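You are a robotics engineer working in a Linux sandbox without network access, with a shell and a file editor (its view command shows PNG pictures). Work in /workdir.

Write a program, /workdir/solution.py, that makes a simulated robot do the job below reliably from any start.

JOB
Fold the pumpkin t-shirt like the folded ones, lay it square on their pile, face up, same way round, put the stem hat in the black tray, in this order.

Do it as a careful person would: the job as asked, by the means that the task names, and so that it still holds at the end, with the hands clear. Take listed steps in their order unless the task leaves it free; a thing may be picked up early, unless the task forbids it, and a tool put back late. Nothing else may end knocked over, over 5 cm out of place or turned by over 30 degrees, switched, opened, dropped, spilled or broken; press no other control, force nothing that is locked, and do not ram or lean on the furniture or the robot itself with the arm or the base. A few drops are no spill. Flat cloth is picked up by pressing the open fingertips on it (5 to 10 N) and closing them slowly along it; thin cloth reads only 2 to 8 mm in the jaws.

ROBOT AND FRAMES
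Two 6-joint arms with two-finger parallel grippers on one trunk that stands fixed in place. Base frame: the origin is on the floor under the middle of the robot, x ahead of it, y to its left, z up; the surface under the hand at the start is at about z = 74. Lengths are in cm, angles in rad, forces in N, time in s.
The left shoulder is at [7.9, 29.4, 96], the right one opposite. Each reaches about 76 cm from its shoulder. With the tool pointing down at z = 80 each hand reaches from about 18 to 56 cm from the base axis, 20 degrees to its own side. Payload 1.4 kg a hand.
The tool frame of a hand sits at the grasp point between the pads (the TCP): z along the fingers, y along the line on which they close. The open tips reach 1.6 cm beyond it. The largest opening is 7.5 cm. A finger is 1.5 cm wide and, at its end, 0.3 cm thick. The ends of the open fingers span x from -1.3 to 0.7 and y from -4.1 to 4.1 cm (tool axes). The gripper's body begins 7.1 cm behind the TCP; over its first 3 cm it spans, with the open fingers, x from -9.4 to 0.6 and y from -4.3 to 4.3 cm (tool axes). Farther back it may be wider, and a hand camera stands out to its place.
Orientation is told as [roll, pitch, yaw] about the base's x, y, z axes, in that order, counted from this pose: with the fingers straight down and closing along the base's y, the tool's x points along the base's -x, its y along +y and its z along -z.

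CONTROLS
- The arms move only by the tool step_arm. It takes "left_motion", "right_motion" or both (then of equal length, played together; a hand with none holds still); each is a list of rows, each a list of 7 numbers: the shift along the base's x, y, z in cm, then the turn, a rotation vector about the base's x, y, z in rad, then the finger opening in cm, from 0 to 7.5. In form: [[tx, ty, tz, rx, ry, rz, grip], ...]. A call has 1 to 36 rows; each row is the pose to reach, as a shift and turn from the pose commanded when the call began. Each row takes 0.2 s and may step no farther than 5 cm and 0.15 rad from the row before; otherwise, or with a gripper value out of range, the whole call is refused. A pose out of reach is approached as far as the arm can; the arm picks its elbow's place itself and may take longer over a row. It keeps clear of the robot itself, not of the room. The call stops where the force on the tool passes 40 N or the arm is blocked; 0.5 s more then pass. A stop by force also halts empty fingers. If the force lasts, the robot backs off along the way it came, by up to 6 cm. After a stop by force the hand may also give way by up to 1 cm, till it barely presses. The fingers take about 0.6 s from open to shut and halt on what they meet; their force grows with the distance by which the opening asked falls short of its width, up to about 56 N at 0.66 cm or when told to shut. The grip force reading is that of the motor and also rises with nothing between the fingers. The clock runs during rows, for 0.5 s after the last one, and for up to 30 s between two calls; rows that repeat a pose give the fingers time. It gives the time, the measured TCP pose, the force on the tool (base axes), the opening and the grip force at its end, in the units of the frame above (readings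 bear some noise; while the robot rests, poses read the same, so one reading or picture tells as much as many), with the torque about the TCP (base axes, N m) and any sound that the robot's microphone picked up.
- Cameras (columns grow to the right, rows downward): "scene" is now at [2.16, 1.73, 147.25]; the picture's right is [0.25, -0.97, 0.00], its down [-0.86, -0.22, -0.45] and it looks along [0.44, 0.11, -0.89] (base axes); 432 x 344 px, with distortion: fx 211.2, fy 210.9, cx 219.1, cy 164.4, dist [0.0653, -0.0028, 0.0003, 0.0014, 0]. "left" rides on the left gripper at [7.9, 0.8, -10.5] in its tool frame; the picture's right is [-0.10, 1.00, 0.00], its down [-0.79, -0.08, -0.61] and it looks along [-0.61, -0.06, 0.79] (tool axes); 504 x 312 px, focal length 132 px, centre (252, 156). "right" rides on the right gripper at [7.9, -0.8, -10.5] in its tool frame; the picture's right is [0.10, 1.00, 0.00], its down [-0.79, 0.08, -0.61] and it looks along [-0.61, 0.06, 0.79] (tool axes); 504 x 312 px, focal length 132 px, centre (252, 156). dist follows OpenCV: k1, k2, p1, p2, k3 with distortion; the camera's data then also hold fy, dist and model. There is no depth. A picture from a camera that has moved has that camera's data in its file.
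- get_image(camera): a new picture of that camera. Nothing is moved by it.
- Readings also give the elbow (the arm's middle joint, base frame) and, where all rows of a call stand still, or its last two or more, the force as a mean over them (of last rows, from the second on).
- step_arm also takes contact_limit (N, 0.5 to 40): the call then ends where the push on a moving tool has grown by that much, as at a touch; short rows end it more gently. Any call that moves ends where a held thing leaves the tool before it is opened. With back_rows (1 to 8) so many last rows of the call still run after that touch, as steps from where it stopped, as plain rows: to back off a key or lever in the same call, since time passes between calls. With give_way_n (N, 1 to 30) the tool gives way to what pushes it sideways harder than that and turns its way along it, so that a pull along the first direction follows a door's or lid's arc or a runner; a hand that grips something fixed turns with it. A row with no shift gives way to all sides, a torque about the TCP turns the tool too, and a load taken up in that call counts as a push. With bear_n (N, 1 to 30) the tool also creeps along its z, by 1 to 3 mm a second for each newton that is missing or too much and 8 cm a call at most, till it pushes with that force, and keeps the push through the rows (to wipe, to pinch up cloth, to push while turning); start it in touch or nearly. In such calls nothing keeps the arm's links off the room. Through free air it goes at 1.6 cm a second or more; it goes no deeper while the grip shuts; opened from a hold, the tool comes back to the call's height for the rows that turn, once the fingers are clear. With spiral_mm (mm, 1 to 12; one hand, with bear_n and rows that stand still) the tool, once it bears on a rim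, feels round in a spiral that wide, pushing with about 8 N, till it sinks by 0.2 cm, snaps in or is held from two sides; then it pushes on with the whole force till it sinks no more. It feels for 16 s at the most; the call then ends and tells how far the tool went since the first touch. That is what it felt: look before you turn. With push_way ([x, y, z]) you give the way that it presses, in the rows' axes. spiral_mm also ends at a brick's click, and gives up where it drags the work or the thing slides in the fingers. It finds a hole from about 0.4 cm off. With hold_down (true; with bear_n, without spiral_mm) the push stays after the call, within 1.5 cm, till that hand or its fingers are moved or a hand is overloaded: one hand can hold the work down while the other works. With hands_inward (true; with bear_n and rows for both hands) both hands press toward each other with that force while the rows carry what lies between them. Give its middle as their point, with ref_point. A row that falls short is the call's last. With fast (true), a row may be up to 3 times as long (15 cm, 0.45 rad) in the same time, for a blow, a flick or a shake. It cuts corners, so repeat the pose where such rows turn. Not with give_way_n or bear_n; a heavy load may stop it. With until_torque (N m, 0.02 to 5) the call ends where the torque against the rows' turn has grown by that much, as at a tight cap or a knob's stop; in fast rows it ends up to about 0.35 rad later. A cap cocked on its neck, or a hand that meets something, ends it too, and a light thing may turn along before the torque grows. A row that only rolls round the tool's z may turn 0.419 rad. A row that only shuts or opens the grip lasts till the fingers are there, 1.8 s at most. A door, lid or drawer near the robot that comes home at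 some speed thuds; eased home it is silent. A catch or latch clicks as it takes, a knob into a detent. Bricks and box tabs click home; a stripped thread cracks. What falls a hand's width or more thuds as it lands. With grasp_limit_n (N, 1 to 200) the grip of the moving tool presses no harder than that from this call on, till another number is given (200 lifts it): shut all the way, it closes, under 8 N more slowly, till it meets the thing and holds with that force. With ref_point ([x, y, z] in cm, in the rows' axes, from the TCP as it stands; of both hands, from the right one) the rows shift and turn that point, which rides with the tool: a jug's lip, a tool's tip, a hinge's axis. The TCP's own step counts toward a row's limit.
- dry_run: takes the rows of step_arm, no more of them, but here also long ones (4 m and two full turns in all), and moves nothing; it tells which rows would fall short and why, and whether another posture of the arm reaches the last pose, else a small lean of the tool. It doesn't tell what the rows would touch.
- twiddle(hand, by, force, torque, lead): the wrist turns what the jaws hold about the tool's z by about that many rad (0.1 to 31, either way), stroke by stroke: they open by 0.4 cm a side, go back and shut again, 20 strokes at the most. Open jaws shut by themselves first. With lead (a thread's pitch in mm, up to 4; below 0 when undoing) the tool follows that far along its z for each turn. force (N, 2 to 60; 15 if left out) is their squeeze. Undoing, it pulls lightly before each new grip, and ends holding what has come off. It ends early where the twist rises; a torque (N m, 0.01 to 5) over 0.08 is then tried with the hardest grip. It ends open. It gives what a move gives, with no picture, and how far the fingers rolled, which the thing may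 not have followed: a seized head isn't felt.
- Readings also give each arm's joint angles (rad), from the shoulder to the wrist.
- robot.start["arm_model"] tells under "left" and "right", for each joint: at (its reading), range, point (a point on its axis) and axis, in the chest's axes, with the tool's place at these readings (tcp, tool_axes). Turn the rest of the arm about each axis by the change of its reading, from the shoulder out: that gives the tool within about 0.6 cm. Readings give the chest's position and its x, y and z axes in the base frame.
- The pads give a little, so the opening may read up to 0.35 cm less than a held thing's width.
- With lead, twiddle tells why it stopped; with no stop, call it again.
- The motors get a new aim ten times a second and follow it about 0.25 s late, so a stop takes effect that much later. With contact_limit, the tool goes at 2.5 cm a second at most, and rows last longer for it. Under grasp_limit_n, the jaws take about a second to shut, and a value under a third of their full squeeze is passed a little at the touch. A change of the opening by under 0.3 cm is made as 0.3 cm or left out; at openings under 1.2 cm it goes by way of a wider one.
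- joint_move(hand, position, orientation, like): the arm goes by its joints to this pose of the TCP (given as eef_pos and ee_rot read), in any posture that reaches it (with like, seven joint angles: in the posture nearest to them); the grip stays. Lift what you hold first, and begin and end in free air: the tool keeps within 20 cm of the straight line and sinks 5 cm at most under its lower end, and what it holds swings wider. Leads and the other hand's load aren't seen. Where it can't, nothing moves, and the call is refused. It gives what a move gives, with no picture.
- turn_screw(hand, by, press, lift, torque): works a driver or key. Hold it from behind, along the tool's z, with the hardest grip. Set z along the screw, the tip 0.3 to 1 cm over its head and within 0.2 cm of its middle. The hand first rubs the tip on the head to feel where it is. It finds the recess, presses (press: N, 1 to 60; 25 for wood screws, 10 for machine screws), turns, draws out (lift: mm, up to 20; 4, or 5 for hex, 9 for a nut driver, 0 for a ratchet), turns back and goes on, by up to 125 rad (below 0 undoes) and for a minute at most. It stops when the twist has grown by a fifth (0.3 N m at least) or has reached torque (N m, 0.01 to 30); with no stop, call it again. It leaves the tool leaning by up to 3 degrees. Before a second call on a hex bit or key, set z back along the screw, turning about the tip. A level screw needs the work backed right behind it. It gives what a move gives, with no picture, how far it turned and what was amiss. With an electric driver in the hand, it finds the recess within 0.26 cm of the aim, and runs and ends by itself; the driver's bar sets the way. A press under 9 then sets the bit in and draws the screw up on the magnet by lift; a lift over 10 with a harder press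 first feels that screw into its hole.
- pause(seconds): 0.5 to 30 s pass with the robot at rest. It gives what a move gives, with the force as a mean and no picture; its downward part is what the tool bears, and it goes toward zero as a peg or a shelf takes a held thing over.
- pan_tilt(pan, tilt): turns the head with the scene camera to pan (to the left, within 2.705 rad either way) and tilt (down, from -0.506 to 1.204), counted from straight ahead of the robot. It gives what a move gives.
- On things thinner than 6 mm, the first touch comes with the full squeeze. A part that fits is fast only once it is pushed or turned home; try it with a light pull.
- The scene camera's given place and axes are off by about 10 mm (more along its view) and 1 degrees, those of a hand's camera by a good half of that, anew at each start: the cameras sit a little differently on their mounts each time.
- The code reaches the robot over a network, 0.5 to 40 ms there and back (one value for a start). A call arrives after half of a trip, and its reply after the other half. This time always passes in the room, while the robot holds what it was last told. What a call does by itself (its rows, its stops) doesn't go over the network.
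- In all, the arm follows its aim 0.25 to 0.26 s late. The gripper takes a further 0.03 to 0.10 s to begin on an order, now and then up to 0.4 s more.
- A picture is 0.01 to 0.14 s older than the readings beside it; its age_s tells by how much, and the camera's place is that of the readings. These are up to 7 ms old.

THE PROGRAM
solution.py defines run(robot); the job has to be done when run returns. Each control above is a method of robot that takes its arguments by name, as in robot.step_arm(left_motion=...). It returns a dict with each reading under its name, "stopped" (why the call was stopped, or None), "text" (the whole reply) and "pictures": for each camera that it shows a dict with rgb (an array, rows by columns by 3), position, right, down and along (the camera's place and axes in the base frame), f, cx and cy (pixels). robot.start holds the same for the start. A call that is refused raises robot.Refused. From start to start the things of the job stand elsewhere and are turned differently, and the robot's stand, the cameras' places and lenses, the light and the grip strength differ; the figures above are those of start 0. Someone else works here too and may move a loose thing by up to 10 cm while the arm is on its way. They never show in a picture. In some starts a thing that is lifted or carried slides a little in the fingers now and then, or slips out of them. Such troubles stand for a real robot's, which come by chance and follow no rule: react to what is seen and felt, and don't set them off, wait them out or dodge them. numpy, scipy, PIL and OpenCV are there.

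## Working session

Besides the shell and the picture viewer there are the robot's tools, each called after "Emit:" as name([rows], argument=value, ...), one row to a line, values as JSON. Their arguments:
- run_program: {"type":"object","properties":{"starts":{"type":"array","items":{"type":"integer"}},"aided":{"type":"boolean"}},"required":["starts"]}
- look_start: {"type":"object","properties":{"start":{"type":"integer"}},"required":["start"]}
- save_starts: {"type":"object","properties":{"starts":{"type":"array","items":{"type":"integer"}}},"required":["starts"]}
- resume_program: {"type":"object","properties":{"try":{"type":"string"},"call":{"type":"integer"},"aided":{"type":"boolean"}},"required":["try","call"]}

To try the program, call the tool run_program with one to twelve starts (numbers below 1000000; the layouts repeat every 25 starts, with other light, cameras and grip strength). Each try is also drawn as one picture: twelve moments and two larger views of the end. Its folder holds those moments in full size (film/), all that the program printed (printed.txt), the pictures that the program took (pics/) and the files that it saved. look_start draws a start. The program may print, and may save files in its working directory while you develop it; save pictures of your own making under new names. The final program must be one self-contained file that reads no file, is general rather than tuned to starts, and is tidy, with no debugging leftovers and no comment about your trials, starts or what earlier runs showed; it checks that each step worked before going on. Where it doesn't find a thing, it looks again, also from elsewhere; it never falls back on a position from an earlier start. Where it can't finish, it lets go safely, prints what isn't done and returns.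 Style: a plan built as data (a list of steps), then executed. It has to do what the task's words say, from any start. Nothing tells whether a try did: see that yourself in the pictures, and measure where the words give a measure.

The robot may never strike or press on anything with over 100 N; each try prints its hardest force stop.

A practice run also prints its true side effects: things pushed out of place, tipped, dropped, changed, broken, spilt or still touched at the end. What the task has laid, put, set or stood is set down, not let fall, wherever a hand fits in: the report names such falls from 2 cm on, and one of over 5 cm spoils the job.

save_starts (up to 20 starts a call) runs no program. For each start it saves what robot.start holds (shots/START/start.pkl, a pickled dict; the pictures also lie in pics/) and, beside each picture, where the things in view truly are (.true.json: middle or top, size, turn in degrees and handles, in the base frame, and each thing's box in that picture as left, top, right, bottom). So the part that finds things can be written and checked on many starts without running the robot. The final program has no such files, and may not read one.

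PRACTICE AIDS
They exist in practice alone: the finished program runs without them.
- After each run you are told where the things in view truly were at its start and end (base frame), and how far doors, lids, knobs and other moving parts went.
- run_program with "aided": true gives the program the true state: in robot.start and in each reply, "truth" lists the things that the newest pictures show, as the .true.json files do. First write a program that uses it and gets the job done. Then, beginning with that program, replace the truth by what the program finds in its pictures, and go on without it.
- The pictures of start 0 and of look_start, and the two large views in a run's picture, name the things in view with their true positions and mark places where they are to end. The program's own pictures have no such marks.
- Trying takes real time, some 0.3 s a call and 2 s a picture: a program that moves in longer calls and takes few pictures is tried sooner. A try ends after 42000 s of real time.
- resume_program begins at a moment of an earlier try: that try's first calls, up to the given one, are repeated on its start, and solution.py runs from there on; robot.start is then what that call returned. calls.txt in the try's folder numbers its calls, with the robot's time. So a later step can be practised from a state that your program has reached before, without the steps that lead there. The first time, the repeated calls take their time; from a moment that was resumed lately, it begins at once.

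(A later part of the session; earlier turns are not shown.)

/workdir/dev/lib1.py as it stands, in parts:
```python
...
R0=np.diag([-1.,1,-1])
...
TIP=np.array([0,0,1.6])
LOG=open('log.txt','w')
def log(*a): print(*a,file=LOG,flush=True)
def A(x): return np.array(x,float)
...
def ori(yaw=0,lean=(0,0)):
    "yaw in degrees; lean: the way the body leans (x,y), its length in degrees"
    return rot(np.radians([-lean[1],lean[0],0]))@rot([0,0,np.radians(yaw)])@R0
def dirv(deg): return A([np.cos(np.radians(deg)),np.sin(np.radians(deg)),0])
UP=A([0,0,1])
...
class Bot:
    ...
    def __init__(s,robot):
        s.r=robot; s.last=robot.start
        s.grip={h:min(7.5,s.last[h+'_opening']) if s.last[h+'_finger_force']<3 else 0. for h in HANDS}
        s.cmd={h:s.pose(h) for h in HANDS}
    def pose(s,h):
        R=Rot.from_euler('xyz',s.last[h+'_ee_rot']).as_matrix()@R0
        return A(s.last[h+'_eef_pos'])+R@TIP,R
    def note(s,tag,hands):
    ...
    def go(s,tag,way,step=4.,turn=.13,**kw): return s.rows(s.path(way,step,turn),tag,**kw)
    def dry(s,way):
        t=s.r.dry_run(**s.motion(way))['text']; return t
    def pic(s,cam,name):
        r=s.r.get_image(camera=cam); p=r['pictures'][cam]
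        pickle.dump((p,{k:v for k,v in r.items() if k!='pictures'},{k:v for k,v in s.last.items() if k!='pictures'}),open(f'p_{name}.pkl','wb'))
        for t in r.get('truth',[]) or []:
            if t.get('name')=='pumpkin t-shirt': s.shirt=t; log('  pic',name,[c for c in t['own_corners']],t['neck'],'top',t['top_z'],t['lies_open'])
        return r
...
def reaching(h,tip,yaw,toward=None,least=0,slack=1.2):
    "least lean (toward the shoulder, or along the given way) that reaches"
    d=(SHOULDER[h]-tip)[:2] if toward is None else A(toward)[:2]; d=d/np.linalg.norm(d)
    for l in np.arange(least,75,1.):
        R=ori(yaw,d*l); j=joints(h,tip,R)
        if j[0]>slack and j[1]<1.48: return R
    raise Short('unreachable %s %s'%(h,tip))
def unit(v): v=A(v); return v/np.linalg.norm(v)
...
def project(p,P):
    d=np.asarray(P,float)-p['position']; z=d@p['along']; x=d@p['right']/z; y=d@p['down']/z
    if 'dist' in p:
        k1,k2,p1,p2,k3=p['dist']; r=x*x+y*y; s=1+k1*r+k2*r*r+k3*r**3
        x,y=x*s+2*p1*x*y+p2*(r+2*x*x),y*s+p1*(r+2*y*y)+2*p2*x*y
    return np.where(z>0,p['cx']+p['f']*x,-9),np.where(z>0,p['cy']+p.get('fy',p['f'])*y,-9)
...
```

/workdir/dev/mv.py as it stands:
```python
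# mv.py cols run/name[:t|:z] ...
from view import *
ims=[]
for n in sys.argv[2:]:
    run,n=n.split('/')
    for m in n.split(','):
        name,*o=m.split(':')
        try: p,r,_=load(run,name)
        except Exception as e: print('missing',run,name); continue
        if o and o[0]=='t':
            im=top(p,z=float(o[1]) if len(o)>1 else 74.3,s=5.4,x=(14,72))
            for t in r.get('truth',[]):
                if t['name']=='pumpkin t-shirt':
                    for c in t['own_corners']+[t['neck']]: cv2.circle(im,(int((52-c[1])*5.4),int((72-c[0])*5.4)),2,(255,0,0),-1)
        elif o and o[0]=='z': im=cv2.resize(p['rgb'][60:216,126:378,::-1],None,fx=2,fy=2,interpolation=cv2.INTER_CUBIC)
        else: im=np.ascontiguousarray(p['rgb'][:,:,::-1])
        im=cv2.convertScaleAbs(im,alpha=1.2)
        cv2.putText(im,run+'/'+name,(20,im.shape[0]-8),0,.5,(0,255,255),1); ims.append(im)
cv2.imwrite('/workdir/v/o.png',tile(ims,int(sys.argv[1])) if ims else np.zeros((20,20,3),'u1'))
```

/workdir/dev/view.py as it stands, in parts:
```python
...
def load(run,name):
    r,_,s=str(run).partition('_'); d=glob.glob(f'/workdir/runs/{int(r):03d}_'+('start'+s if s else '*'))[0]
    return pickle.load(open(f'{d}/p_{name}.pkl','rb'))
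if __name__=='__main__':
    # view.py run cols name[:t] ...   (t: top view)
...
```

View /workdir/v/o1.png

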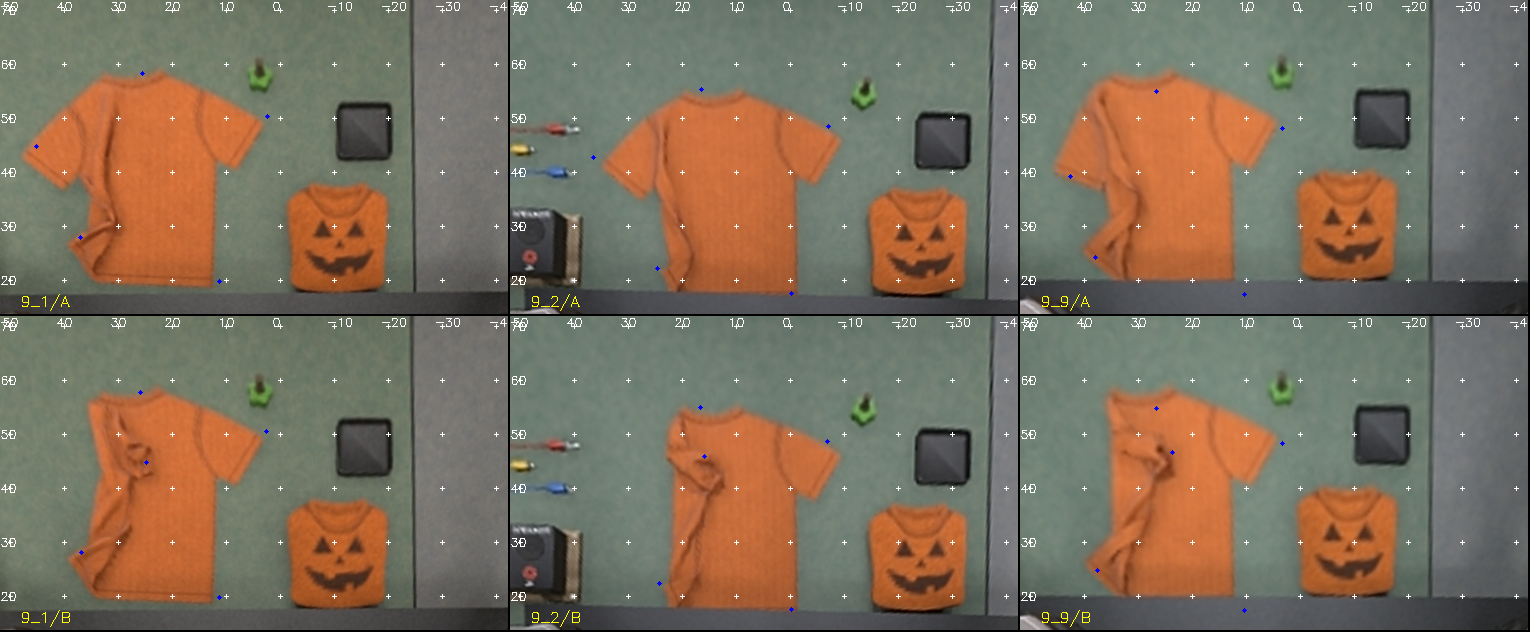

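View /workdir/v/o.png

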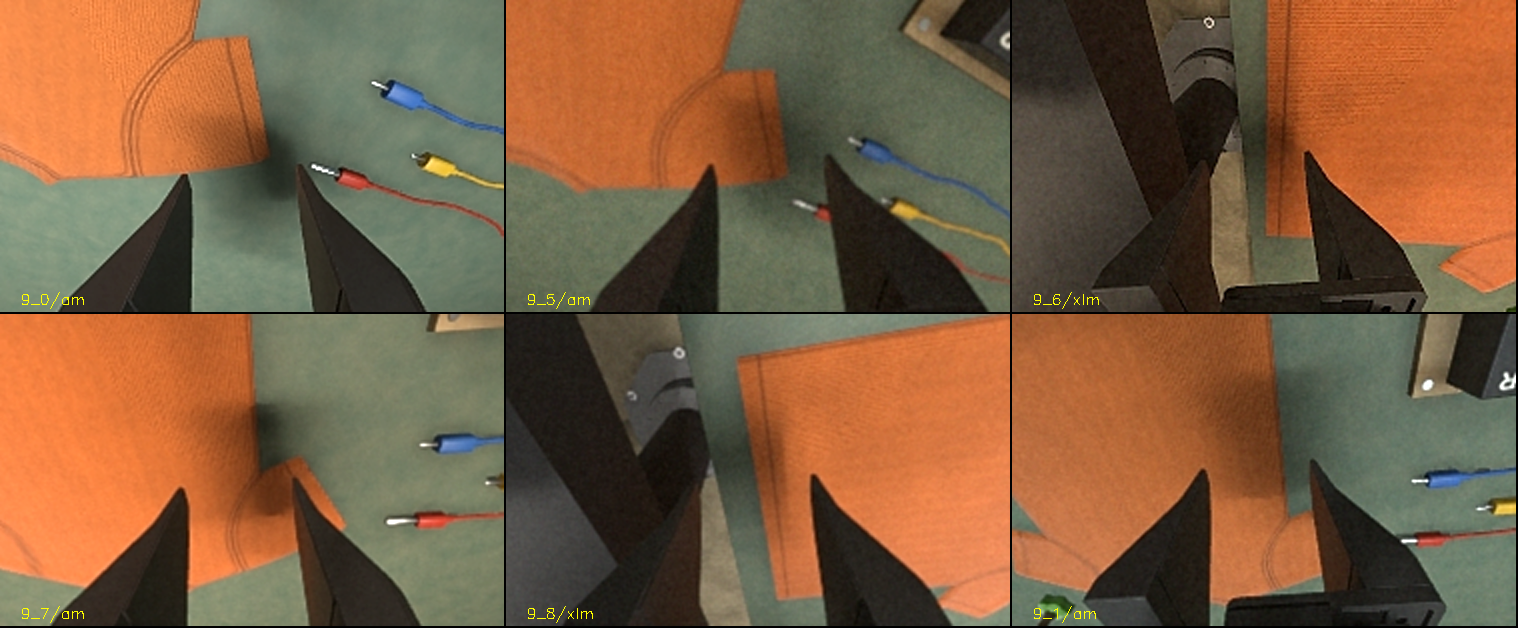

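```bash
cd /workdir/dev; python3 mv.py 3 9_2/b1:z,b2:z,b3:z 9_9/b1:z,b2:z,b3:z 9_10/x1,x2,x3
```

```text
(no output)
```

View /workdir/v/o.png

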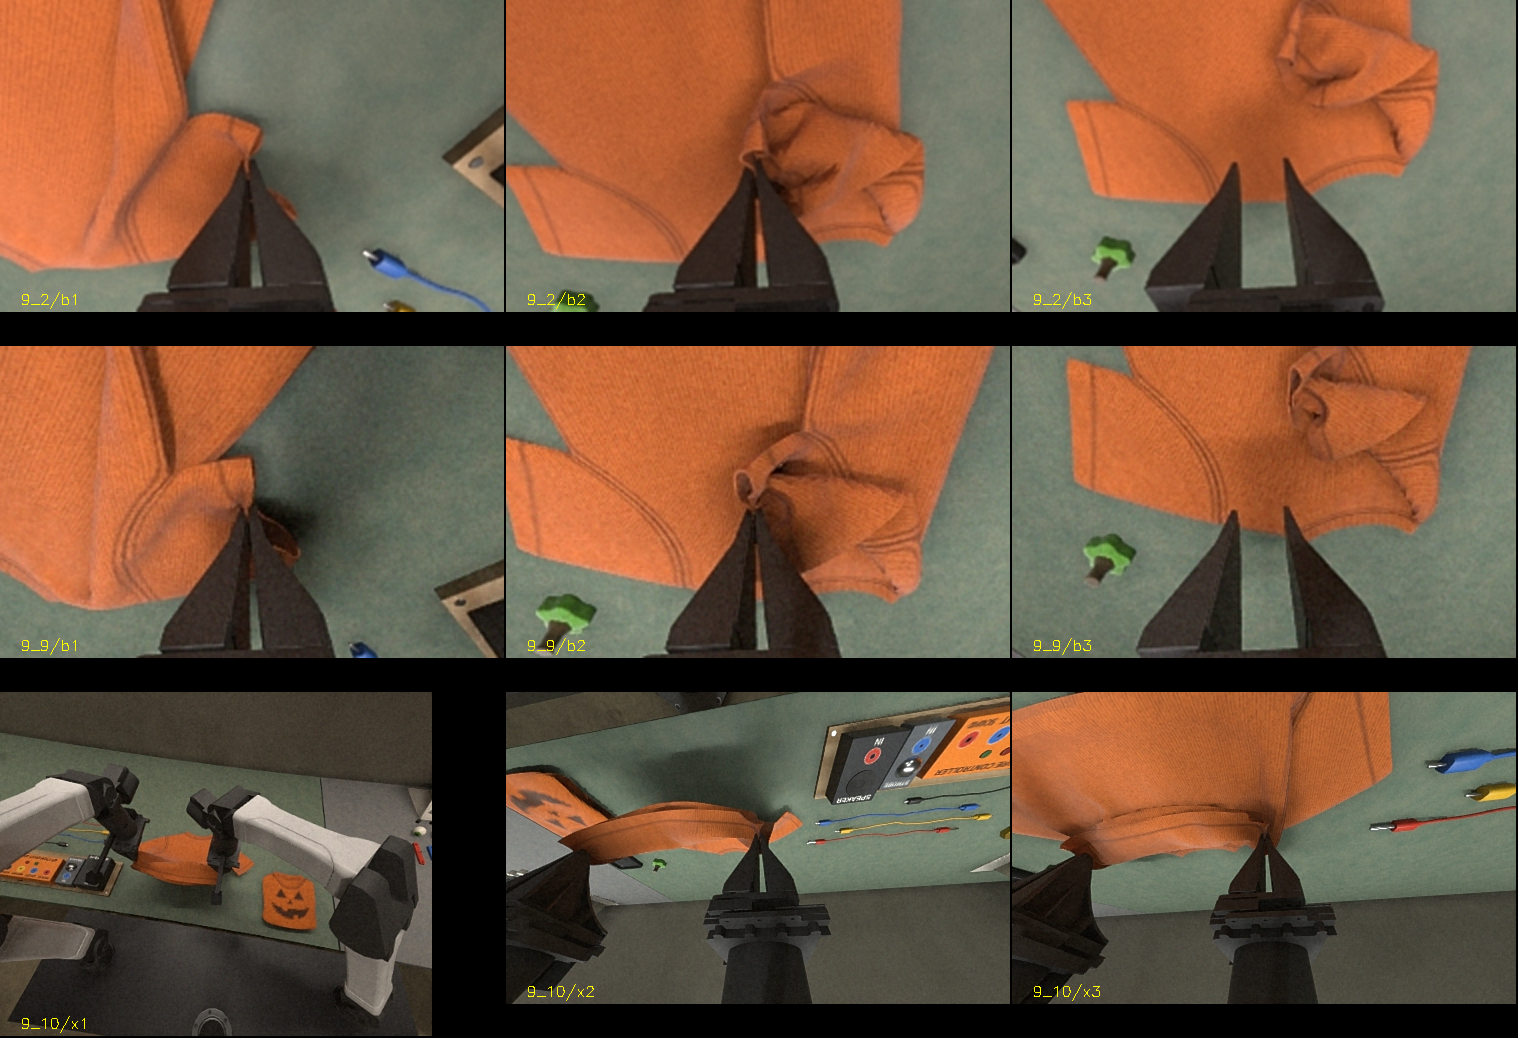

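View /workdir/runs/009_start10/film.png

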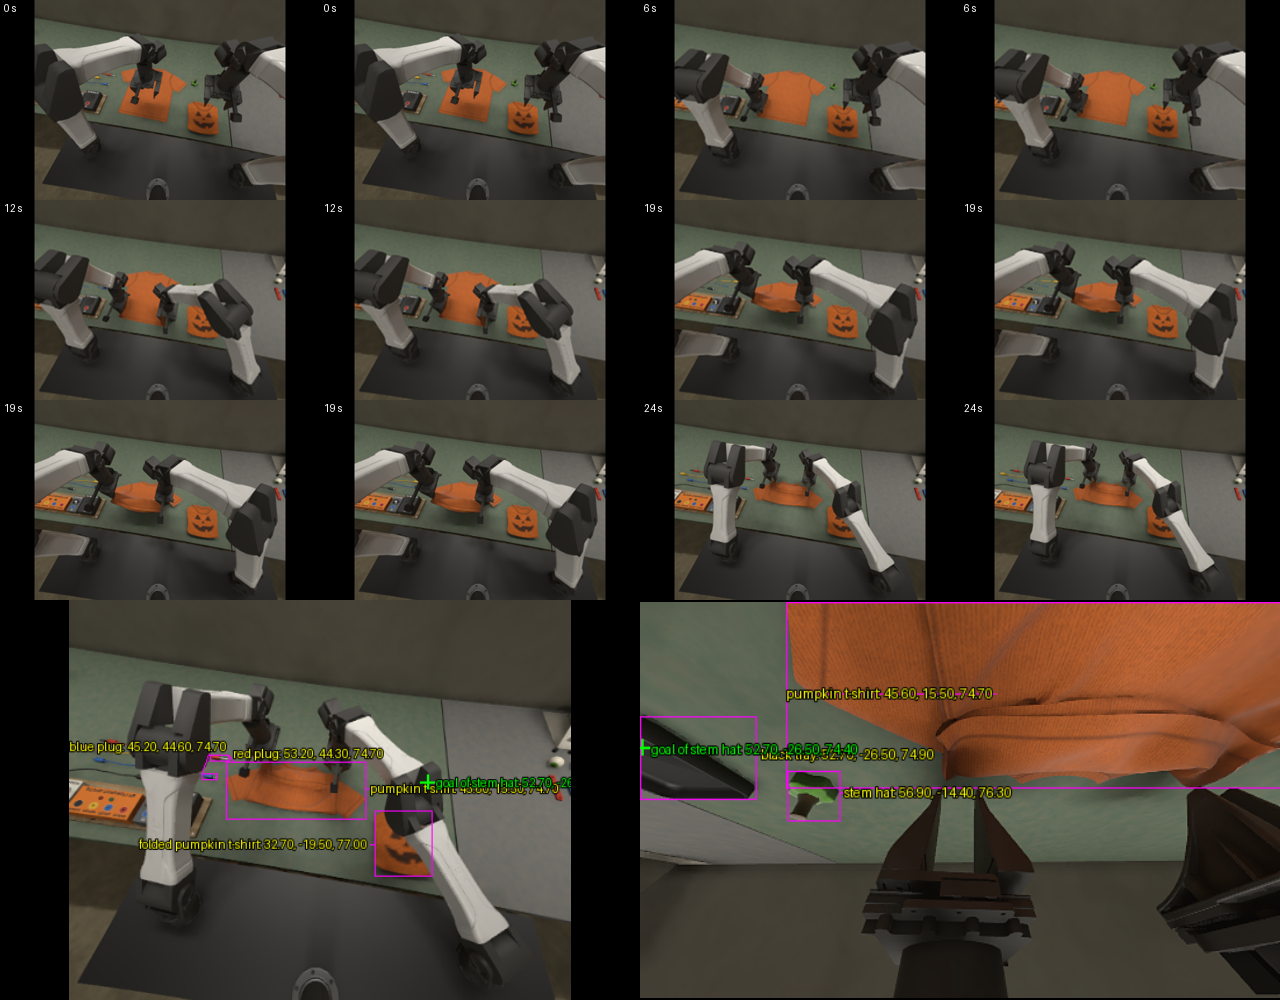

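```bash
cd /workdir/dev
cat > e7.py <<'E'
def probe(b,tag,way):
    try: t=b.dry({h:[(A(p),R,3.) for p,R in w] for h,w in way.items()})
    except Exception as e: t='REFUSED '+str(e)
    log(tag,'=>',t.replace('\n',' | ')[:900])
def lean_of(R): return round(np.degrees(np.arccos(-R[2,2])))
def run(robot):
    b=Bot(robot); Z=74.2
    def hi(p,R): return (A(p)+[3,0,9],R)
    for xh in (20,22,24):
      for yc in (15,20,25):
        for kind in ('side','hem'):
            try:
                slide=yc-15
                f0=A([xh+30,yc-22,Z]); f1=A([xh+30,yc-9-slide,Z+16]); f2=A([xh+30,yc+3-slide,Z+2])
                far=[(f0,reaching('left',f0,-27,toward=-dirv(-27),slack=2)),(f1,reaching('left',f1,-15,slack=2)),(f2,reaching('left',f2,0,slack=2))]
                u=2 if kind=='side' else 0; v=-14.5 if kind=='side' else -13.5
                n0=A([xh+u,yc+v,Z]); n1=A([xh+u,yc-9-slide,Z+8]); n2=A([xh+u,yc-4-slide,Z+2])
                R=ori(0,(np.clip((26.5-n0[0])*4.5,0,33),0)) if kind=='side' else ori(90,(0,-20))
                near=[(n0,R),(n1,R),(n2,R)]
                probe(b,f'R {xh} {yc} {kind} {[lean_of(r) for _,r in far]}',{'left':[hi(*far[0])]+far,'right':[hi(*near[0])]+near})
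            except Short as e: log('R',xh,yc,kind,e)
      for yc in (9,13,17):
        for yaw in (90,45,0):
            try:
                f0=A([xh+30,yc+22,Z]); f1=A([xh+30,yc+9,Z+12]); f2=A([xh+30,yc-3,Z+2])
                far=[(f0,reaching('left',f0,0,toward=(-1,0),slack=2)),(f1,reaching('left',f1,0,slack=2)),(f2,reaching('left',f2,0,slack=2))]
                n0=A([xh,yc+13.5,Z]); n1=A([xh+1,yc+9,Z+6]); n2=A([xh+1,yc+4,Z+2])
                near=[(n,reaching('right',n,y,toward=(0,-1),slack=2,least=10)) for n,y in ((n0,90),(n1,(90+yaw)/2),(n2,yaw))]
                probe(b,f'L {xh} {yc} {yaw} {[lean_of(r) for _,r in near]}',{'left':[hi(*far[0])]+far,'right':[hi(*near[0])]+near})
            except Short as e: log('L',xh,yc,yaw,e)
      for l in (15,25,35):
        for sep in (12,15):
            w={h:[(A([xh+3,14+s*sep/2,Z+9]),ori(-90*s,(0,s*l))),(A([xh,14+s*sep/2,Z]),ori(-90*s,(0,s*l))),(A([27,14+s*sep/2,Z+24]),ori(-90*s,(0,s*l))),(A([44,14+s*sep/2,Z+3]),ori(-90*s,(0,s*l)))] for h,s in (('left',1),('right',-1))}
            probe(b,f'X {xh} {l} {sep}',w)
    for py in (-10,-18,-26):
        for l in (25,35):
            w={h:[(A([x,py+s*7.5,z]),ori(-90*s,(lx if s>0 else lx/2,s*l))) for x,z,lx in ((38,99,-25),(28,88,0),(21,81,0),(19,80,0),(19,80,15))] for h,s in (('left',1),('right',-1))}
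            probe(b,f'P {py} {l}',w)
    for sg in (1,-1):
        for l in (20,35):
            for ang in (45,65,90):
                d=dirv(90+sg*ang); c=A([36,8,Z])
                w={h:[(c+s*8*A([0,1,0])+UP*8,ori(-90*s,(0,s*l))),(c+s*8*d,ori(-90*s,(0,s*l))),(c+s*8*d,ori(-90*s+sg*ang,(s*l*d[0],s*l*d[1])))] for h,s in (('left',1),('right',-1))}
                probe(b,f'T {sg*ang} {l}',w)
E
cat lib1.py e7.py > ../solution.py
```

```text
(no output)
```

Emit:
run_program(starts=[0])

```text
start 0: the program ran to its end; ended at 2 s after 81 calls; force stops 0; side effects: none; picture: runs/010_start0/film.png
truly, at the start (base frame, cm): pumpkin t-shirt middle [39.7, 18.5, 74.2], its own corners (two of the hem, then the upper outer ends) [[19.2, 3.4, 74.2], [19.2, 33.6, 74.3], [49.8, 41.5, 74.3], [49.8, -4.5, 74.3]], the middle of its top edge [57.7, 18.5, 74.2], 100% lying open; stem hat middle [62.2, -5.8, 76.3], turned 137.0 degrees; tray top [47.7, -21.5, 74.4], turned -90.0 degrees; folded pumpkin t-shirt middle [28.5, -16.6, 77.0], turned -89.0 degrees; folded pumpkin t-shirt middle [29.2, -17.2, 75.0], turned -91.0 degrees; black tray middle [47.7, -21.5, 74.9], turned -90.0 degrees; blue plug middle [40.2, 49.6, 74.7], turned 90.0 degrees; red plug middle [48.2, 49.3, 74.7], turned 90.0 degrees; yellow plug middle [44.2, 56.6, 74.7], turned 90.0 degrees
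truly, at the end (base frame, cm): pumpkin t-shirt middle [39.7, 18.5, 74.2], its own corners (two of the hem, then the upper outer ends) [[19.2, 3.4, 74.2], [19.2, 33.6, 74.3], [49.8, 41.5, 74.3], [49.8, -4.5, 74.3]], the middle of its top edge [57.7, 18.5, 74.2], 100% lying open; stem hat middle [62.2, -5.8, 76.3], turned 137.0 degrees; tray top [47.7, -21.5, 74.4], turned -90.0 degrees; folded pumpkin t-shirt middle [28.5, -16.6, 77.0], turned -89.0 degrees; folded pumpkin t-shirt middle [29.2, -17.2, 75.0], turned -91.0 degrees; black tray middle [47.7, -21.5, 74.9], turned -90.0 degrees; blue plug middle [40.2, 49.6, 74.7], turned 90.0 degrees; red plug middle [48.2, 49.3, 74.7], turned 90.0 degrees; yellow plug middle [44.2, 56.6, 74.7], turned 90.0 degrees
```

```bash
cd /workdir/runs; head -3 010_start0/log.txt; wc 010_start0/log.txt
```

```text
R 20 15 side [24, 16, 0] => left hand would fall short: row 1, 3, 4 (row 1: the arm would meet the other arm; short by 12.4 cm and 0.227 rad; another posture of the arm reaches the last pose) | right hand would fall short: row 1 (row 1: the arm would meet the other arm; short by 6.1 cm and 0.122 rad; no clear posture reaches the last pose from here; it does with the tool turned by [0.175, 0.192, -0.07] rad about the base axes)
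R 20 15 hem [24, 16, 0] => left hand would fall short: row 1, 2 (row 1: the arm would meet the other arm; short by 4.4 cm and 0.07 rad; another posture of the arm reaches the last pose) | right hand would fall short: row 2 (row 2: the arm would meet the robot's body; short by 6.1 cm and 0.0 rad; no clear posture reaches the last pose from here)
R 20 20 side [17, 16, 0] => left hand would fall short: row 1, 2, 3, 4 (row 1: the arm would meet the other arm; short by 3.9 cm and 0.07 rad; another posture of the arm reaches the last pose) | right hand would fall short: row 1 (row 1: the arm would meet the other arm; short by 7.2 cm and 0.105 rad; no clear posture reaches the last pose from here; it does with the tool turned by [0.175, 0.192, -0.07] rad about the base axes)
   81  5800 27168 010_start0/log.txt
```

```bash
cd /workdir/dev
cat > pr.py <<'E'
import re,sys,glob
for l in open(glob.glob(f'/workdir/runs/{int(sys.argv[1]):03d}_*/log.txt')[0]):
    if '=>' not in l: print(l.strip()[:100]); continue
    tag,t=l.split('=>'); out=[]
    for part in t.split('|'):
        m=re.search(r'(left|right) hand would fall short: row ([\d, ]+) \(row (\d+): (.*?); short by ([\d.]+) cm and ([\d.]+)',part)
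        if m: out.append(f"{m[1][0].upper()}[{m[2].replace(' ','')}] {m[4].replace('the arm would meet the ','').replace('the arm ','')[:22]} {m[5]}/{m[6]}")
    print(tag,' '.join(out) or 'ok')
E
python3 pr.py 10
```

```text
R 20 15 side [24, 16, 0]  L[1,3,4] other arm 12.4/0.227 R[1] other arm 6.1/0.122
R 20 15 hem [24, 16, 0]  L[1,2] other arm 4.4/0.07 R[2] robot's body 6.1/0.0
R 20 20 side [17, 16, 0]  L[1,2,3,4] other arm 3.9/0.07 R[1] other arm 7.2/0.105
R 20 20 hem [17, 16, 0]  L[1] other arm 5.6/0.105 R[1] other arm 1.5/0.105
R 20 25 side [10, 16, 0]  L[1,2,3] can't take that pose f 3.1/0.052 R[1,3] other arm 8.7/0.105
R 20 25 hem [10, 16, 0]  L[1] other arm 6.7/0.122 R[1] other arm 5.6/0.332
L 20 9 90 [16, 10, 10]  L[3] other arm 16.8/0.087 R[1,2,3] other arm 6.7/0.279
L 20 9 45 [16, 10, 10]  L[3,4] other arm 16.8/0.087 R[1,2,3] other arm 6.7/0.279
L 20 9 0 [16, 10, 10]  L[3] other arm 17.8/0.087 R[1,2,3] other arm 6.7/0.279
L 20 13 90 [25, 18, 10]  L[3] other arm 16.8/0.07 R[1,2,3] other arm 6.3/0.244
L 20 13 45 [25, 18, 10]  L[3] other arm 16.8/0.07 R[1,2,3] other arm 6.3/0.244
L 20 13 0 [25, 17, 10]  L[3,4] other arm 17.8/0.07 R[1,2,3] other arm 6.3/0.244
L 20 17 90 [34, 27, 14]  L[1,2] other arm 0.3/0.0 R[1,2,3] other arm 5.8/0.209
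L 20 17 45 [34, 27, 14]  L[1,2] other arm 0.3/0.0 R[1,2,3] other arm 5.8/0.209
L 20 17 0 [34, 26, 10]  L[1,2,4] other arm 0.3/0.0 R[1,2,3] other arm 5.8/0.209
X 20 15 12  L[1] other arm 1.0/0.105 R[1] other arm 1.6/0.105
X 20 15 15  L[2,3] robot's body 6.6/0.0 R[2,3] robot's body 6.6/0.0
X 20 25 12  L[2,3] robot's body 6.9/0.0 R[2,3] robot's body 6.9/0.0
X 20 25 15  L[2,3] robot's body 6.9/0.0 R[2,3] robot's body 6.9/0.0
X 20 35 12  L[2,3] robot's body 7.4/0.0 R[2,3] robot's body 7.2/0.0
X 20 35 15  L[2,3] robot's body 7.4/0.0 R[2,3] robot's body 7.2/0.0
R 22 15 side [27, 19, 1]  L[1,3,4] other arm 5.7/0.105 R[1] other arm 1.8/0.017
R 22 15 hem [27, 19, 1]  L[1] other arm 4.4/0.07 R[1,2,3,4] other arm 1.3/0.105
R 22 20 side [20, 19, 1]  L[1,3,4] can't take that pose f 3.0/0.052
R 22 20 hem [20, 19, 1]  L[1] other arm 6.0/0.105 R[1,4] other arm 3.5/0.244
R 22 25 side [14, 19, 1]  L[1,4] other arm 5.1/0.087 R[1,3] other arm 5.8/0.052
R 22 25 hem [14, 19, 1]  L[1] other arm 6.7/0.122 R[1,4] other arm 4.2/0.244
L 22 9 90 [18, 11, 10]  L[1,3] joint 4 at its end (1  1.8/0.0 R[1,2,3] other arm 6.5/0.279
L 22 9 45 [18, 11, 10]  L[1,3] joint 4 at its end (1  1.8/0.0 R[1,2,3] other arm 6.5/0.279
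L 22 9 0 [18, 11, 10]  L[1,3,4] joint 4 at its end (1  1.8/0.0 R[1,2,3,4] other arm 6.5/0.279
L 22 13 90 [27, 19, 10]  L[1,3] other arm 4.3/0.0 R[1,2,3] other arm 6.4/0.244
L 22 13 45 [27, 20, 10]  L[1,3] other arm 4.3/0.0 R[1,2,3] other arm 6.4/0.244
L 22 13 0 [27, 19, 10]  L[1,3,4] other arm 4.3/0.0 R[1,2,3] other arm 6.4/0.244
L 22 17 90 [36, 28, 16]  L[1,2,3] joint 4 at its end (1  2.9/0.0 R[1,2,3] other arm 5.6/0.209
L 22 17 45 [36, 29, 16]  L[1,2,3,4] joint 4 at its end (1  2.9/0.0 R[1,2,3] other arm 5.6/0.209
L 22 17 0 [36, 28, 10]  L[1,2,3,4] joint 4 at its end (1  2.9/0.0 R[1,2,3,4] other arm 5.6/0.209
X 22 15 12  L[1,2] other arm 0.9/0.105 R[1,2] other arm 1.9/0.122
X 22 15 15  L[2] robot's body 2.4/0.0 R[2] robot's body 2.5/0.0
X 22 25 12  L[2] robot's body 2.4/0.0 R[2] robot's body 2.4/0.0
X 22 25 15  L[2] robot's body 2.4/0.0 R[2] robot's body 2.4/0.0
X 22 35 12  L[2] robot's body 2.2/0.0 R[2] robot's body 2.1/0.0
X 22 35 15  L[2] robot's body 2.2/0.0 R[2] robot's body 2.1/0.0
R 24 15 side [31, 23, 6]  L[1,2] other arm 5.4/0.105
R 24 15 hem [31, 23, 6]  L[1] other arm 2.5/0.052 R[1] other arm 1.2/0.105
R 24 20 side [24, 23, 6]  L[1,2] other arm 3.6/0.07 R[1,2] other arm 3.2/0.0
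R 24 20 hem [24, 23, 6]  L[1] other arm 5.6/0.105 R[1] other arm 3.1/0.227
R 24 25 side [18, 23, 6]  L[1] can't take that pose f 3.0/0.052
R 24 25 hem [18, 23, 6]  L[1] other arm 6.6/0.122 R[1] other arm 3.2/0.192
L 24 9 90 [19, 12, 10]  L[1,3] joint 4 at its end (1  3.5/0.0 R[1,2,3] other arm 7.3/0.314
L 24 9 45 [19, 13, 10]  L[1,3] joint 4 at its end (1  3.5/0.0 R[1,2,3] other arm 7.3/0.314
L 24 9 0 [19, 13, 10]  L[1,3] joint 4 at its end (1  3.5/0.0 R[1,2,3] other arm 7.3/0.314
L 24 13 90 [28, 21, 10]  L[1,4] other arm 3.6/0.0 R[1,3,4] other arm 5.1/0.192
L 24 13 45 [28, 22, 10]  L[1,4] other arm 3.6/0.0 R[1,3,4] other arm 5.1/0.192
L 24 13 0 [28, 21, 10]  L[1,4] other arm 3.6/0.0 R[1,3] other arm 5.1/0.192
L 24 17 90 [37, 30, 17]  L[1,2,3,4] joint 4 at its end (1  3.3/0.0 R[1,2,3] other arm 4.3/0.157
L 24 17 45 [37, 30, 18]  L[1,2,3] joint 4 at its end (1  3.3/0.0 R[1,2,3,4] other arm 4.3/0.157
L 24 17 0 [37, 30, 12]  L[1,2,4] joint 4 at its end (1  3.3/0.0 R[1,2] other arm 4.3/0.157
X 24 15 12  L[1,2] other arm 0.9/0.105 R[1,2] other arm 1.4/0.105
X 24 15 15  ok
X 24 25 12  ok
X 24 25 15  ok
X 24 35 12  ok
X 24 35 15  ok
P -10 25  L[3,4,5] robot's body 1.0/0.0 R[3,4,5] robot's body 1.0/0.0
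P -10 35  L[3,4,5] robot's body 1.3/0.0 R[3,4,5] robot's body 1.1/0.0
P -18 25  L[3,4,5] robot's body 1.0/0.0 R[3,4,5] robot's body 1.0/0.0
P -18 35  L[3,4,5] robot's body 1.3/0.0 R[3,4,5] robot's body 1.1/0.0
P -26 25  L[2,3,4,5] joint 3 at its end (1  11.7/0.384 R[3,4,5] robot's body 1.0/0.0
P -26 35  L[3,4,5] robot's body 1.3/0.0 R[2,3,4,5] joint 6 at its end (1  1.3/0.017
T 45 20  ok
T 65 20  L[3] robot's body 0.1/0.087
T 90 20  L[3] robot's body 0.3/0.611 R[3] can't take that pose f 0.7/0.96
T 45 35  ok
T 65 35  L[3] robot's body 0.2/0.262 R[3] joint 4 at its end (1  0.4/0.262
T 90 35  L[3] robot's body 0.6/0.75 R[3] can't take that pose f 1.0/0.977
T -45 20  ok
T -65 20  L[3] joint 6 at its end (1  0.2/0.244 R[3] robot's body 0.1/0.087
T -90 20  L[3] joint 6 at its end (1  0.3/1.588 R[3] robot's body 0.3/0.611
T -45 35  L[3] joint 6 at its end (1  0.1/0.105
T -65 35  L[3] joint 6 at its end (1  0.3/0.401 R[3] robot's body 0.2/0.262
T -90 35  L[3] joint 6 at its end (1  0.5/1.623 R[3] robot's body 0.6/0.768
```

```bash
cd /workdir/dev; cat > e7.py <<'E'
def ask(b,way):
    try: t=b.dry({h:[(A(p),R,3.) for p,R in w] for h,w in way.items()})
    except Exception as e: return 'REF'
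    out=''
    for m in re.finditer(r'(left|right) hand would fall short: row ([\d, ]+) \(row (\d+): (.*?); short by ([\d.]+) cm and ([\d.]+)',t):
        why='A' if 'other arm' in m[4] else 'B' if 'body' in m[4] else 'J'+m[4][6] if 'joint' in m[4] else 'r'
        out+=f"{m[1][0].upper()}{m[3]}{why}{m[5]}"
    return out or 'ok'
def run(robot):
    b=Bot(robot); Z=74.2
    b.go('go',{'left':[([45,25,90],ori(0,(-15,0)),3)],'right':[([30,-25,88],ori(45,(0,-20)),3)]})
    log('plate: min x')
    for z in (Z,80):
      for yaw in (0,30,60,90):
        log(z,yaw,[(l,ask(b,{'right':[([33,-5,z],ori(yaw,l)),([13,-5,z],ori(yaw,l))]})) for l in ((0,0),(10,0),(25,0),(0,-30),(10,-30),(25,-30))])
    far=lambda x,y,z,yaw=0,tw=None:(A([x,y,z]),reaching('left',A([x,y,z]),yaw,toward=tw,slack=2))
    def pair(f,n,R):
        n=A(n); s=A([28,-20,82])
        return ask(b,{'left':[f,f,f],'right':[(s,R),(A([n[0],-20,n[2]]),R),(n,R)]})
    for yc in (9,13,17):
        for nm,f,n in (('L0',far(55,yc+22,Z,0,(-1,0)),[25,yc+13.5,Z]),('L1',far(55,yc+9,Z+12),[25,yc+9,Z+6]),('L2',far(55,yc-3,Z+2),[25,yc+4,Z+2])):
            log(nm,yc,[(l,pair(f,n,ori(90,(0,-l)))) for l in (20,30,40,48)],[(l,pair(f,n,ori(20,(5,-l)))) for l in (30,45)] if nm!='L0' else '')
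    for yc in (13,17,21,25):
        for nm,f,n in (('R0',far(55,yc-22,Z,-27,-dirv(-27)),[26,yc-14.5,Z]),('R1',far(55,yc-12,Z+14),[26,yc-12,Z+8]),('R2',far(55,yc+0,Z+2),[26,yc-7,Z+2])):
            log(nm,yc,[(l,pair(f,n,ori(0,(0,-l)))) for l in (0,15,30)],[(l,pair(f,n,ori(45,(l*.7,-l*.7)))) for l in (0,15,30)])
E
cat lib1.py e7.py > ../solution.py
```

```text
(no output)
```

Emit:
run_program(starts=[0], aided=true)

```text
start 0: the program ran to its end; ended at 5 s after 169 calls; force stops 0; side effects: none; picture: runs/011_start0/film.png
truly, at the start (base frame, cm): pumpkin t-shirt middle [39.7, 18.5, 74.2], its own corners (two of the hem, then the upper outer ends) [[19.2, 3.4, 74.2], [19.2, 33.6, 74.3], [49.8, 41.5, 74.3], [49.8, -4.5, 74.3]], the middle of its top edge [57.7, 18.5, 74.2], 100% lying open; stem hat middle [62.2, -5.8, 76.3], turned 137.0 degrees; tray top [47.7, -21.5, 74.4], turned -90.0 degrees; folded pumpkin t-shirt middle [28.5, -16.6, 77.0], turned -89.0 degrees; folded pumpkin t-shirt middle [29.2, -17.2, 75.0], turned -91.0 degrees; black tray middle [47.7, -21.5, 74.9], turned -90.0 degrees; blue plug middle [40.2, 49.6, 74.7], turned 90.0 degrees; red plug middle [48.2, 49.3, 74.7], turned 90.0 degrees; yellow plug middle [44.2, 56.6, 74.7], turned 90.0 degrees
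truly, at the end (base frame, cm): pumpkin t-shirt middle [39.7, 18.5, 74.2], its own corners (two of the hem, then the upper outer ends) [[19.2, 3.4, 74.2], [19.2, 33.6, 74.3], [49.8, 41.5, 74.3], [49.8, -4.5, 74.3]], the middle of its top edge [57.7, 18.5, 74.2], 100% lying open; stem hat middle [62.2, -5.8, 76.3], turned 137.0 degrees; tray top [47.7, -21.5, 74.4], turned -90.0 degrees; folded pumpkin t-shirt middle [28.5, -16.6, 77.0], turned -89.0 degrees; folded pumpkin t-shirt middle [29.2, -17.2, 75.0], turned -91.0 degrees; black tray middle [47.7, -21.5, 74.9], turned -90.0 degrees; blue plug middle [40.2, 49.6, 74.7], turned 90.0 degrees; red plug middle [48.2, 49.3, 74.7], turned 90.0 degrees; yellow plug middle [44.2, 56.6, 74.7], turned 90.0 degrees
```

```bash
cd /workdir/runs; cat 011_start0/log.txt | tr -d "'" | cut -c1-220
```

```text
[1.9] go 
     l [44.84 24.92 90.19] [ -0.2 -15.2   0.1] F [0.6, -0.4, 0.3] o 3.01 0.1 cmd [45. 25. 90.]
     r [ 30.27 -25.06  88.12] [ 13.8 -14.1  43.3] F [0.3, -0.2, 0.3] o 2.95 0.0 cmd [ 30. -25.  88.]
plate: min x
74.2 0 [((0, 0), R2B4.2), ((10, 0), R2B3.2), ((25, 0), R2B1.8), ((0, -30), R2B13.5), ((10, -30), R2B10.3), ((25, -30), R2B1.9)]
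74.2 30 [((0, 0), R2B6.0), ((10, 0), R2B4.6), ((25, 0), R2B3.2), ((0, -30), R2B12.4), ((10, -30), R2B10.0), ((25, -30), R2B6.3)]
74.2 60 [((0, 0), R2B7.2), ((10, 0), R2B5.9), ((25, 0), R2B4.2), ((0, -30), R2B8.5), ((10, -30), R2B6.5), ((25, -30), R2B4.0)]
74.2 90 [((0, 0), R2B7.6), ((10, 0), R2B6.1), ((25, 0), R2B4.3), ((0, -30), R2B7.6), ((10, -30), R2B6.1), ((25, -30), R2B4.5)]
80 0 [((0, 0), R2B4.2), ((10, 0), R2B4.2), ((25, 0), R2B4.1), ((0, -30), R2B4.2), ((10, -30), R2B4.2), ((25, -30), R2B4.3)]
80 30 [((0, 0), R2B5.6), ((10, 0), R2B4.8), ((25, 0), R2B4.6), ((0, -30), R2B5.6), ((10, -30), R2B4.8), ((25, -30), R2B4.5)]
80 60 [((0, 0), R2B6.7), ((10, 0), R2B5.6), ((25, 0), R2B5.1), ((0, -30), R2B6.8), ((10, -30), R2B5.6), ((25, -30), R2B4.9)]
80 90 [((0, 0), R2B6.9), ((10, 0), R2B5.6), ((25, 0), R2B5.1), ((0, -30), R2B7.3), ((10, -30), R2B6.0), ((25, -30), R2B5.1)]
L0 9 [(20, ok), (30, ok), (40, ok), (48, ok)] 
L1 9 [(20, R3A1.1), (30, ok), (40, ok), (48, ok)] [(30, ok), (45, ok)]
L2 9 [(20, R3A1.1), (30, ok), (40, ok), (48, ok)] [(30, ok), (45, R3B22.7)]
L0 13 [(20, R3r2.2), (30, ok), (40, ok), (48, ok)] 
L1 13 [(20, R3A4.2), (30, R3A0.6), (40, ok), (48, ok)] [(30, ok), (45, ok)]
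L2 13 [(20, R3A3.6), (30, ok), (40, ok), (48, ok)] [(30, ok), (45, R3B22.1)]
L0 17 [(20, R3r6.2), (30, R3r1.6), (40, ok), (48, ok)] 
L1 17 [(20, R3A7.0), (30, R3A3.4), (40, ok), (48, ok)] [(30, ok), (45, ok)]
L2 17 [(20, R3A6.5), (30, R3A2.9), (40, ok), (48, ok)] [(30, ok), (45, R3B26.3)]
R0 13 [(0, ok), (15, ok), (30, R2B0.8)] [(0, R3A1.3), (15, ok), (30, R3A6.1)]
R1 13 [(0, ok), (15, ok), (30, ok)] [(0, ok), (15, ok), (30, R3A2.5)]
R2 13 [(0, ok), (15, ok), (30, ok)] [(0, ok), (15, ok), (30, ok)]
R0 17 [(0, ok), (15, ok), (30, R2B0.8)] [(0, R3A3.2), (15, ok), (30, ok)]
R1 17 [(0, ok), (15, ok), (30, ok)] [(0, ok), (15, ok), (30, R3A3.3)]
R2 17 [(0, ok), (15, ok), (30, ok)] [(0, ok), (15, ok), (30, ok)]
R0 21 [(0, R3A2.1), (15, ok), (30, R2B0.5)] [(0, R3A4.8), (15, R3A0.8), (30, ok)]
R1 21 [(0, ok), (15, ok), (30, ok)] [(0, ok), (15, ok), (30, R3A3.2)]
R2 21 [(0, ok), (15, ok), (30, ok)] [(0, R3A0.6), (15, ok), (30, ok)]
R0 25 [(0, R3A3.4), (15, ok), (30, R2B0.6)] [(0, R3A5.8), (15, R3A2.1), (30, ok)]
R1 25 [(0, ok), (15, ok), (30, ok)] [(0, R3A3.0), (15, ok), (30, R3A3.3)]
R2 25 [(0, R3r0.8), (15, ok), (30, ok)] [(0, R3r3.0), (15, R3r0.8), (30, ok)]
```

```bash
cd /workdir/dev; cat > cal.py <<'E'
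import sys,glob,pickle
exec(open('lib1.py').read().replace("LOG=open('log.txt','w')","LOG=None"))
def find_tip(pic,tip,R,g,side):
    apex=tip+R@A([.45,side*(g/2+.15),0])
    at=A(project(pic,apex)); across=unit(A(project(pic,apex+R[:,1]*side*.1))-at); back=A([-across[1],across[0]]); back*=np.sign(back[1])
    pts=[];nrm=[]
    for ang,s,off in ((0,-1,-.6),(33,1,.6)):
        d=back*np.cos(np.radians(ang))+across*np.sin(np.radians(ang)); n=s*(across*np.cos(np.radians(ang))-back*np.sin(np.radians(ang)))
        for l in np.arange(1.5,15,1.5): pts.append(d*l+across*off); nrm.append(n)
    pts+=[-back*.3]*3; nrm+=[-back]*3
    pts=A(pts);nrm=A(nrm)
    du,dv=np.meshgrid(np.arange(-13,13,.25),np.arange(-13,13,.25)); c=np.stack([du,dv],-1).reshape(-1,1,2)+at
    im=np.log(pic['rgb'].max(2).astype('f4')+8)
    val=lambda q:cv2.remap(im,q[...,0].astype('f4'),q[...,1].astype('f4'),cv2.INTER_LINEAR)
    d=val(c+pts+nrm*1.1)-val(c+pts-nrm*1.1)
    sc=np.tanh(d/.6).mean(1); k=sc.argmax()
    return apex,c[k,0],sc[k]
def mount2(pic,tip,R,g):
    r=[find_tip(pic,tip,R,g,s) for s in (-1,1)]; apex=A([x[0] for x in r]); seen=A([x[1] for x in r])
    fit=least_squares(lambda t:(np.stack(project({**pic,'position':pic['position']+R@t},apex),1)-seen).ravel(),np.zeros(3))
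    return fit.x,min(x[2] for x in r),np.abs(fit.fun).max()
if __name__=='__main__':
  for d in sorted(glob.glob('../runs/00[89]*')):
    out=[]
    for f in sorted(glob.glob(d+'/p_*[mh].pkl'))[:4]:
        p,r,l=pickle.load(open(f,'rb')); h='right' if 'xr' in f else 'left'
        R=Rot.from_euler('xyz',l[h+'_ee_rot']).as_matrix()@R0; tip=A(l[h+'_eef_pos'])+R@TIP
        t,s,e=mount2(p,tip,R,l[h+'_opening']); out.append(f"{h[0]}{np.round(t,2)} {s:.2f} {e:.1f}")
    print(d[-11:],' | '.join(out))
E
python3 cal.py
```

```text
/008_start1 l[-0.67  0.42 -0.62] 0.58 0.1 | l[-0.89  0.14  0.46] 0.68 2.4 | l[-0.65  0.35 -0.89] 0.47 1.7 | l[-0.71  0.43 -0.57] 0.63 0.2
/008_start6 l[-0.19 -0.01  0.75] 0.40 2.4 | l[-0.1   0.49 -1.02] 0.67 1.1 | l[ 0.32  0.45 -1.12] 0.43 1.5 | l[ 0.24  0.51 -1.03] 0.68 2.1
/009_start0 l[0.07 0.54 0.78] 0.59 1.7
/009_start1 l[-0.68  0.37 -0.68] 0.57 0.7 | l[-0.85  0.16  0.41] 0.67 2.5 | l[-0.4   0.39 -0.72] 0.59 2.3
009_start10 l[ 1.03  0.12 -1.94] 0.78 0.1 | l[ 1.01  0.11 -1.85] 0.87 0.1 | r[0.54 0.35 0.52] 0.67 3.1 | r[ 0.92  0.09 -0.65] 0.84 0.0
/009_start2 l[-0.08  0.19 -0.75] 0.65 0.2 | l[-0.42 -0.15  0.58] 0.69 3.8 | l[-0.06  0.12 -0.65] 0.45 0.2
/009_start3 l[-0.69  0.19 -0.31] 0.61 1.0 | l[-0.69  0.19 -0.01] 0.68 0.1 | r[-0.47 -0.01  0.23] 0.61 1.0 | r[-0.46  0.02  0.25] 0.69 0.9
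/009_start5 l[-0.78 -0.8   1.1 ] 0.57 0.9
/009_start6 l[ 0.49  0.34 -0.67] 0.47 6.1
/009_start7 l[-0.23  0.82  0.64] 0.72 0.3
/009_start8 l[0.15 0.07 0.89] 0.35 5.8
/009_start9 l[-0.62 -0.03  1.19] 0.52 4.5 | l[-0.32  0.36 -0.12] 0.70 0.2 | l[-0.3   0.23 -0.28] 0.48 0.0
```

```bash
cd /workdir/dev; cat > t.py <<'E'
from cal import *
ims=[]
for f,h in (('009_start10/p_xlh','left'),('009_start10/p_xrm','right'),('009_start7/p_am','left'),('009_start5/p_am','left')):
    p,r,l=pickle.load(open('../runs/'+f+'.pkl','rb'))
    R=Rot.from_euler('xyz',l[h+'_ee_rot']).as_matrix()@R0; tip=A(l[h+'_eef_pos'])+R@TIP; g=l[h+'_opening']
    s=6; u0,v0=190,120
    im=cv2.resize(p['rgb'][v0:v0+75,u0:u0+125,::-1],None,fx=s,fy=s,interpolation=cv2.INTER_CUBIC); im=cv2.convertScaleAbs(im,alpha=1.6)
    for side in (-1,1):
        apex,seen,sc=find_tip(p,tip,R,g,side)
        for q,c in ((A(project(p,apex)),(255,0,0)),(seen,(0,0,255))):
            cv2.circle(im,(int((q[0]-u0+.5)*s),int((q[1]-v0+.5)*s)),3,c,-1)
    ims.append(im)
cv2.imwrite('../v/o.png',np.vstack([np.hstack(ims[:2]),np.hstack(ims[2:])]))
E
python3 t.py
```

```text
(no output)
```

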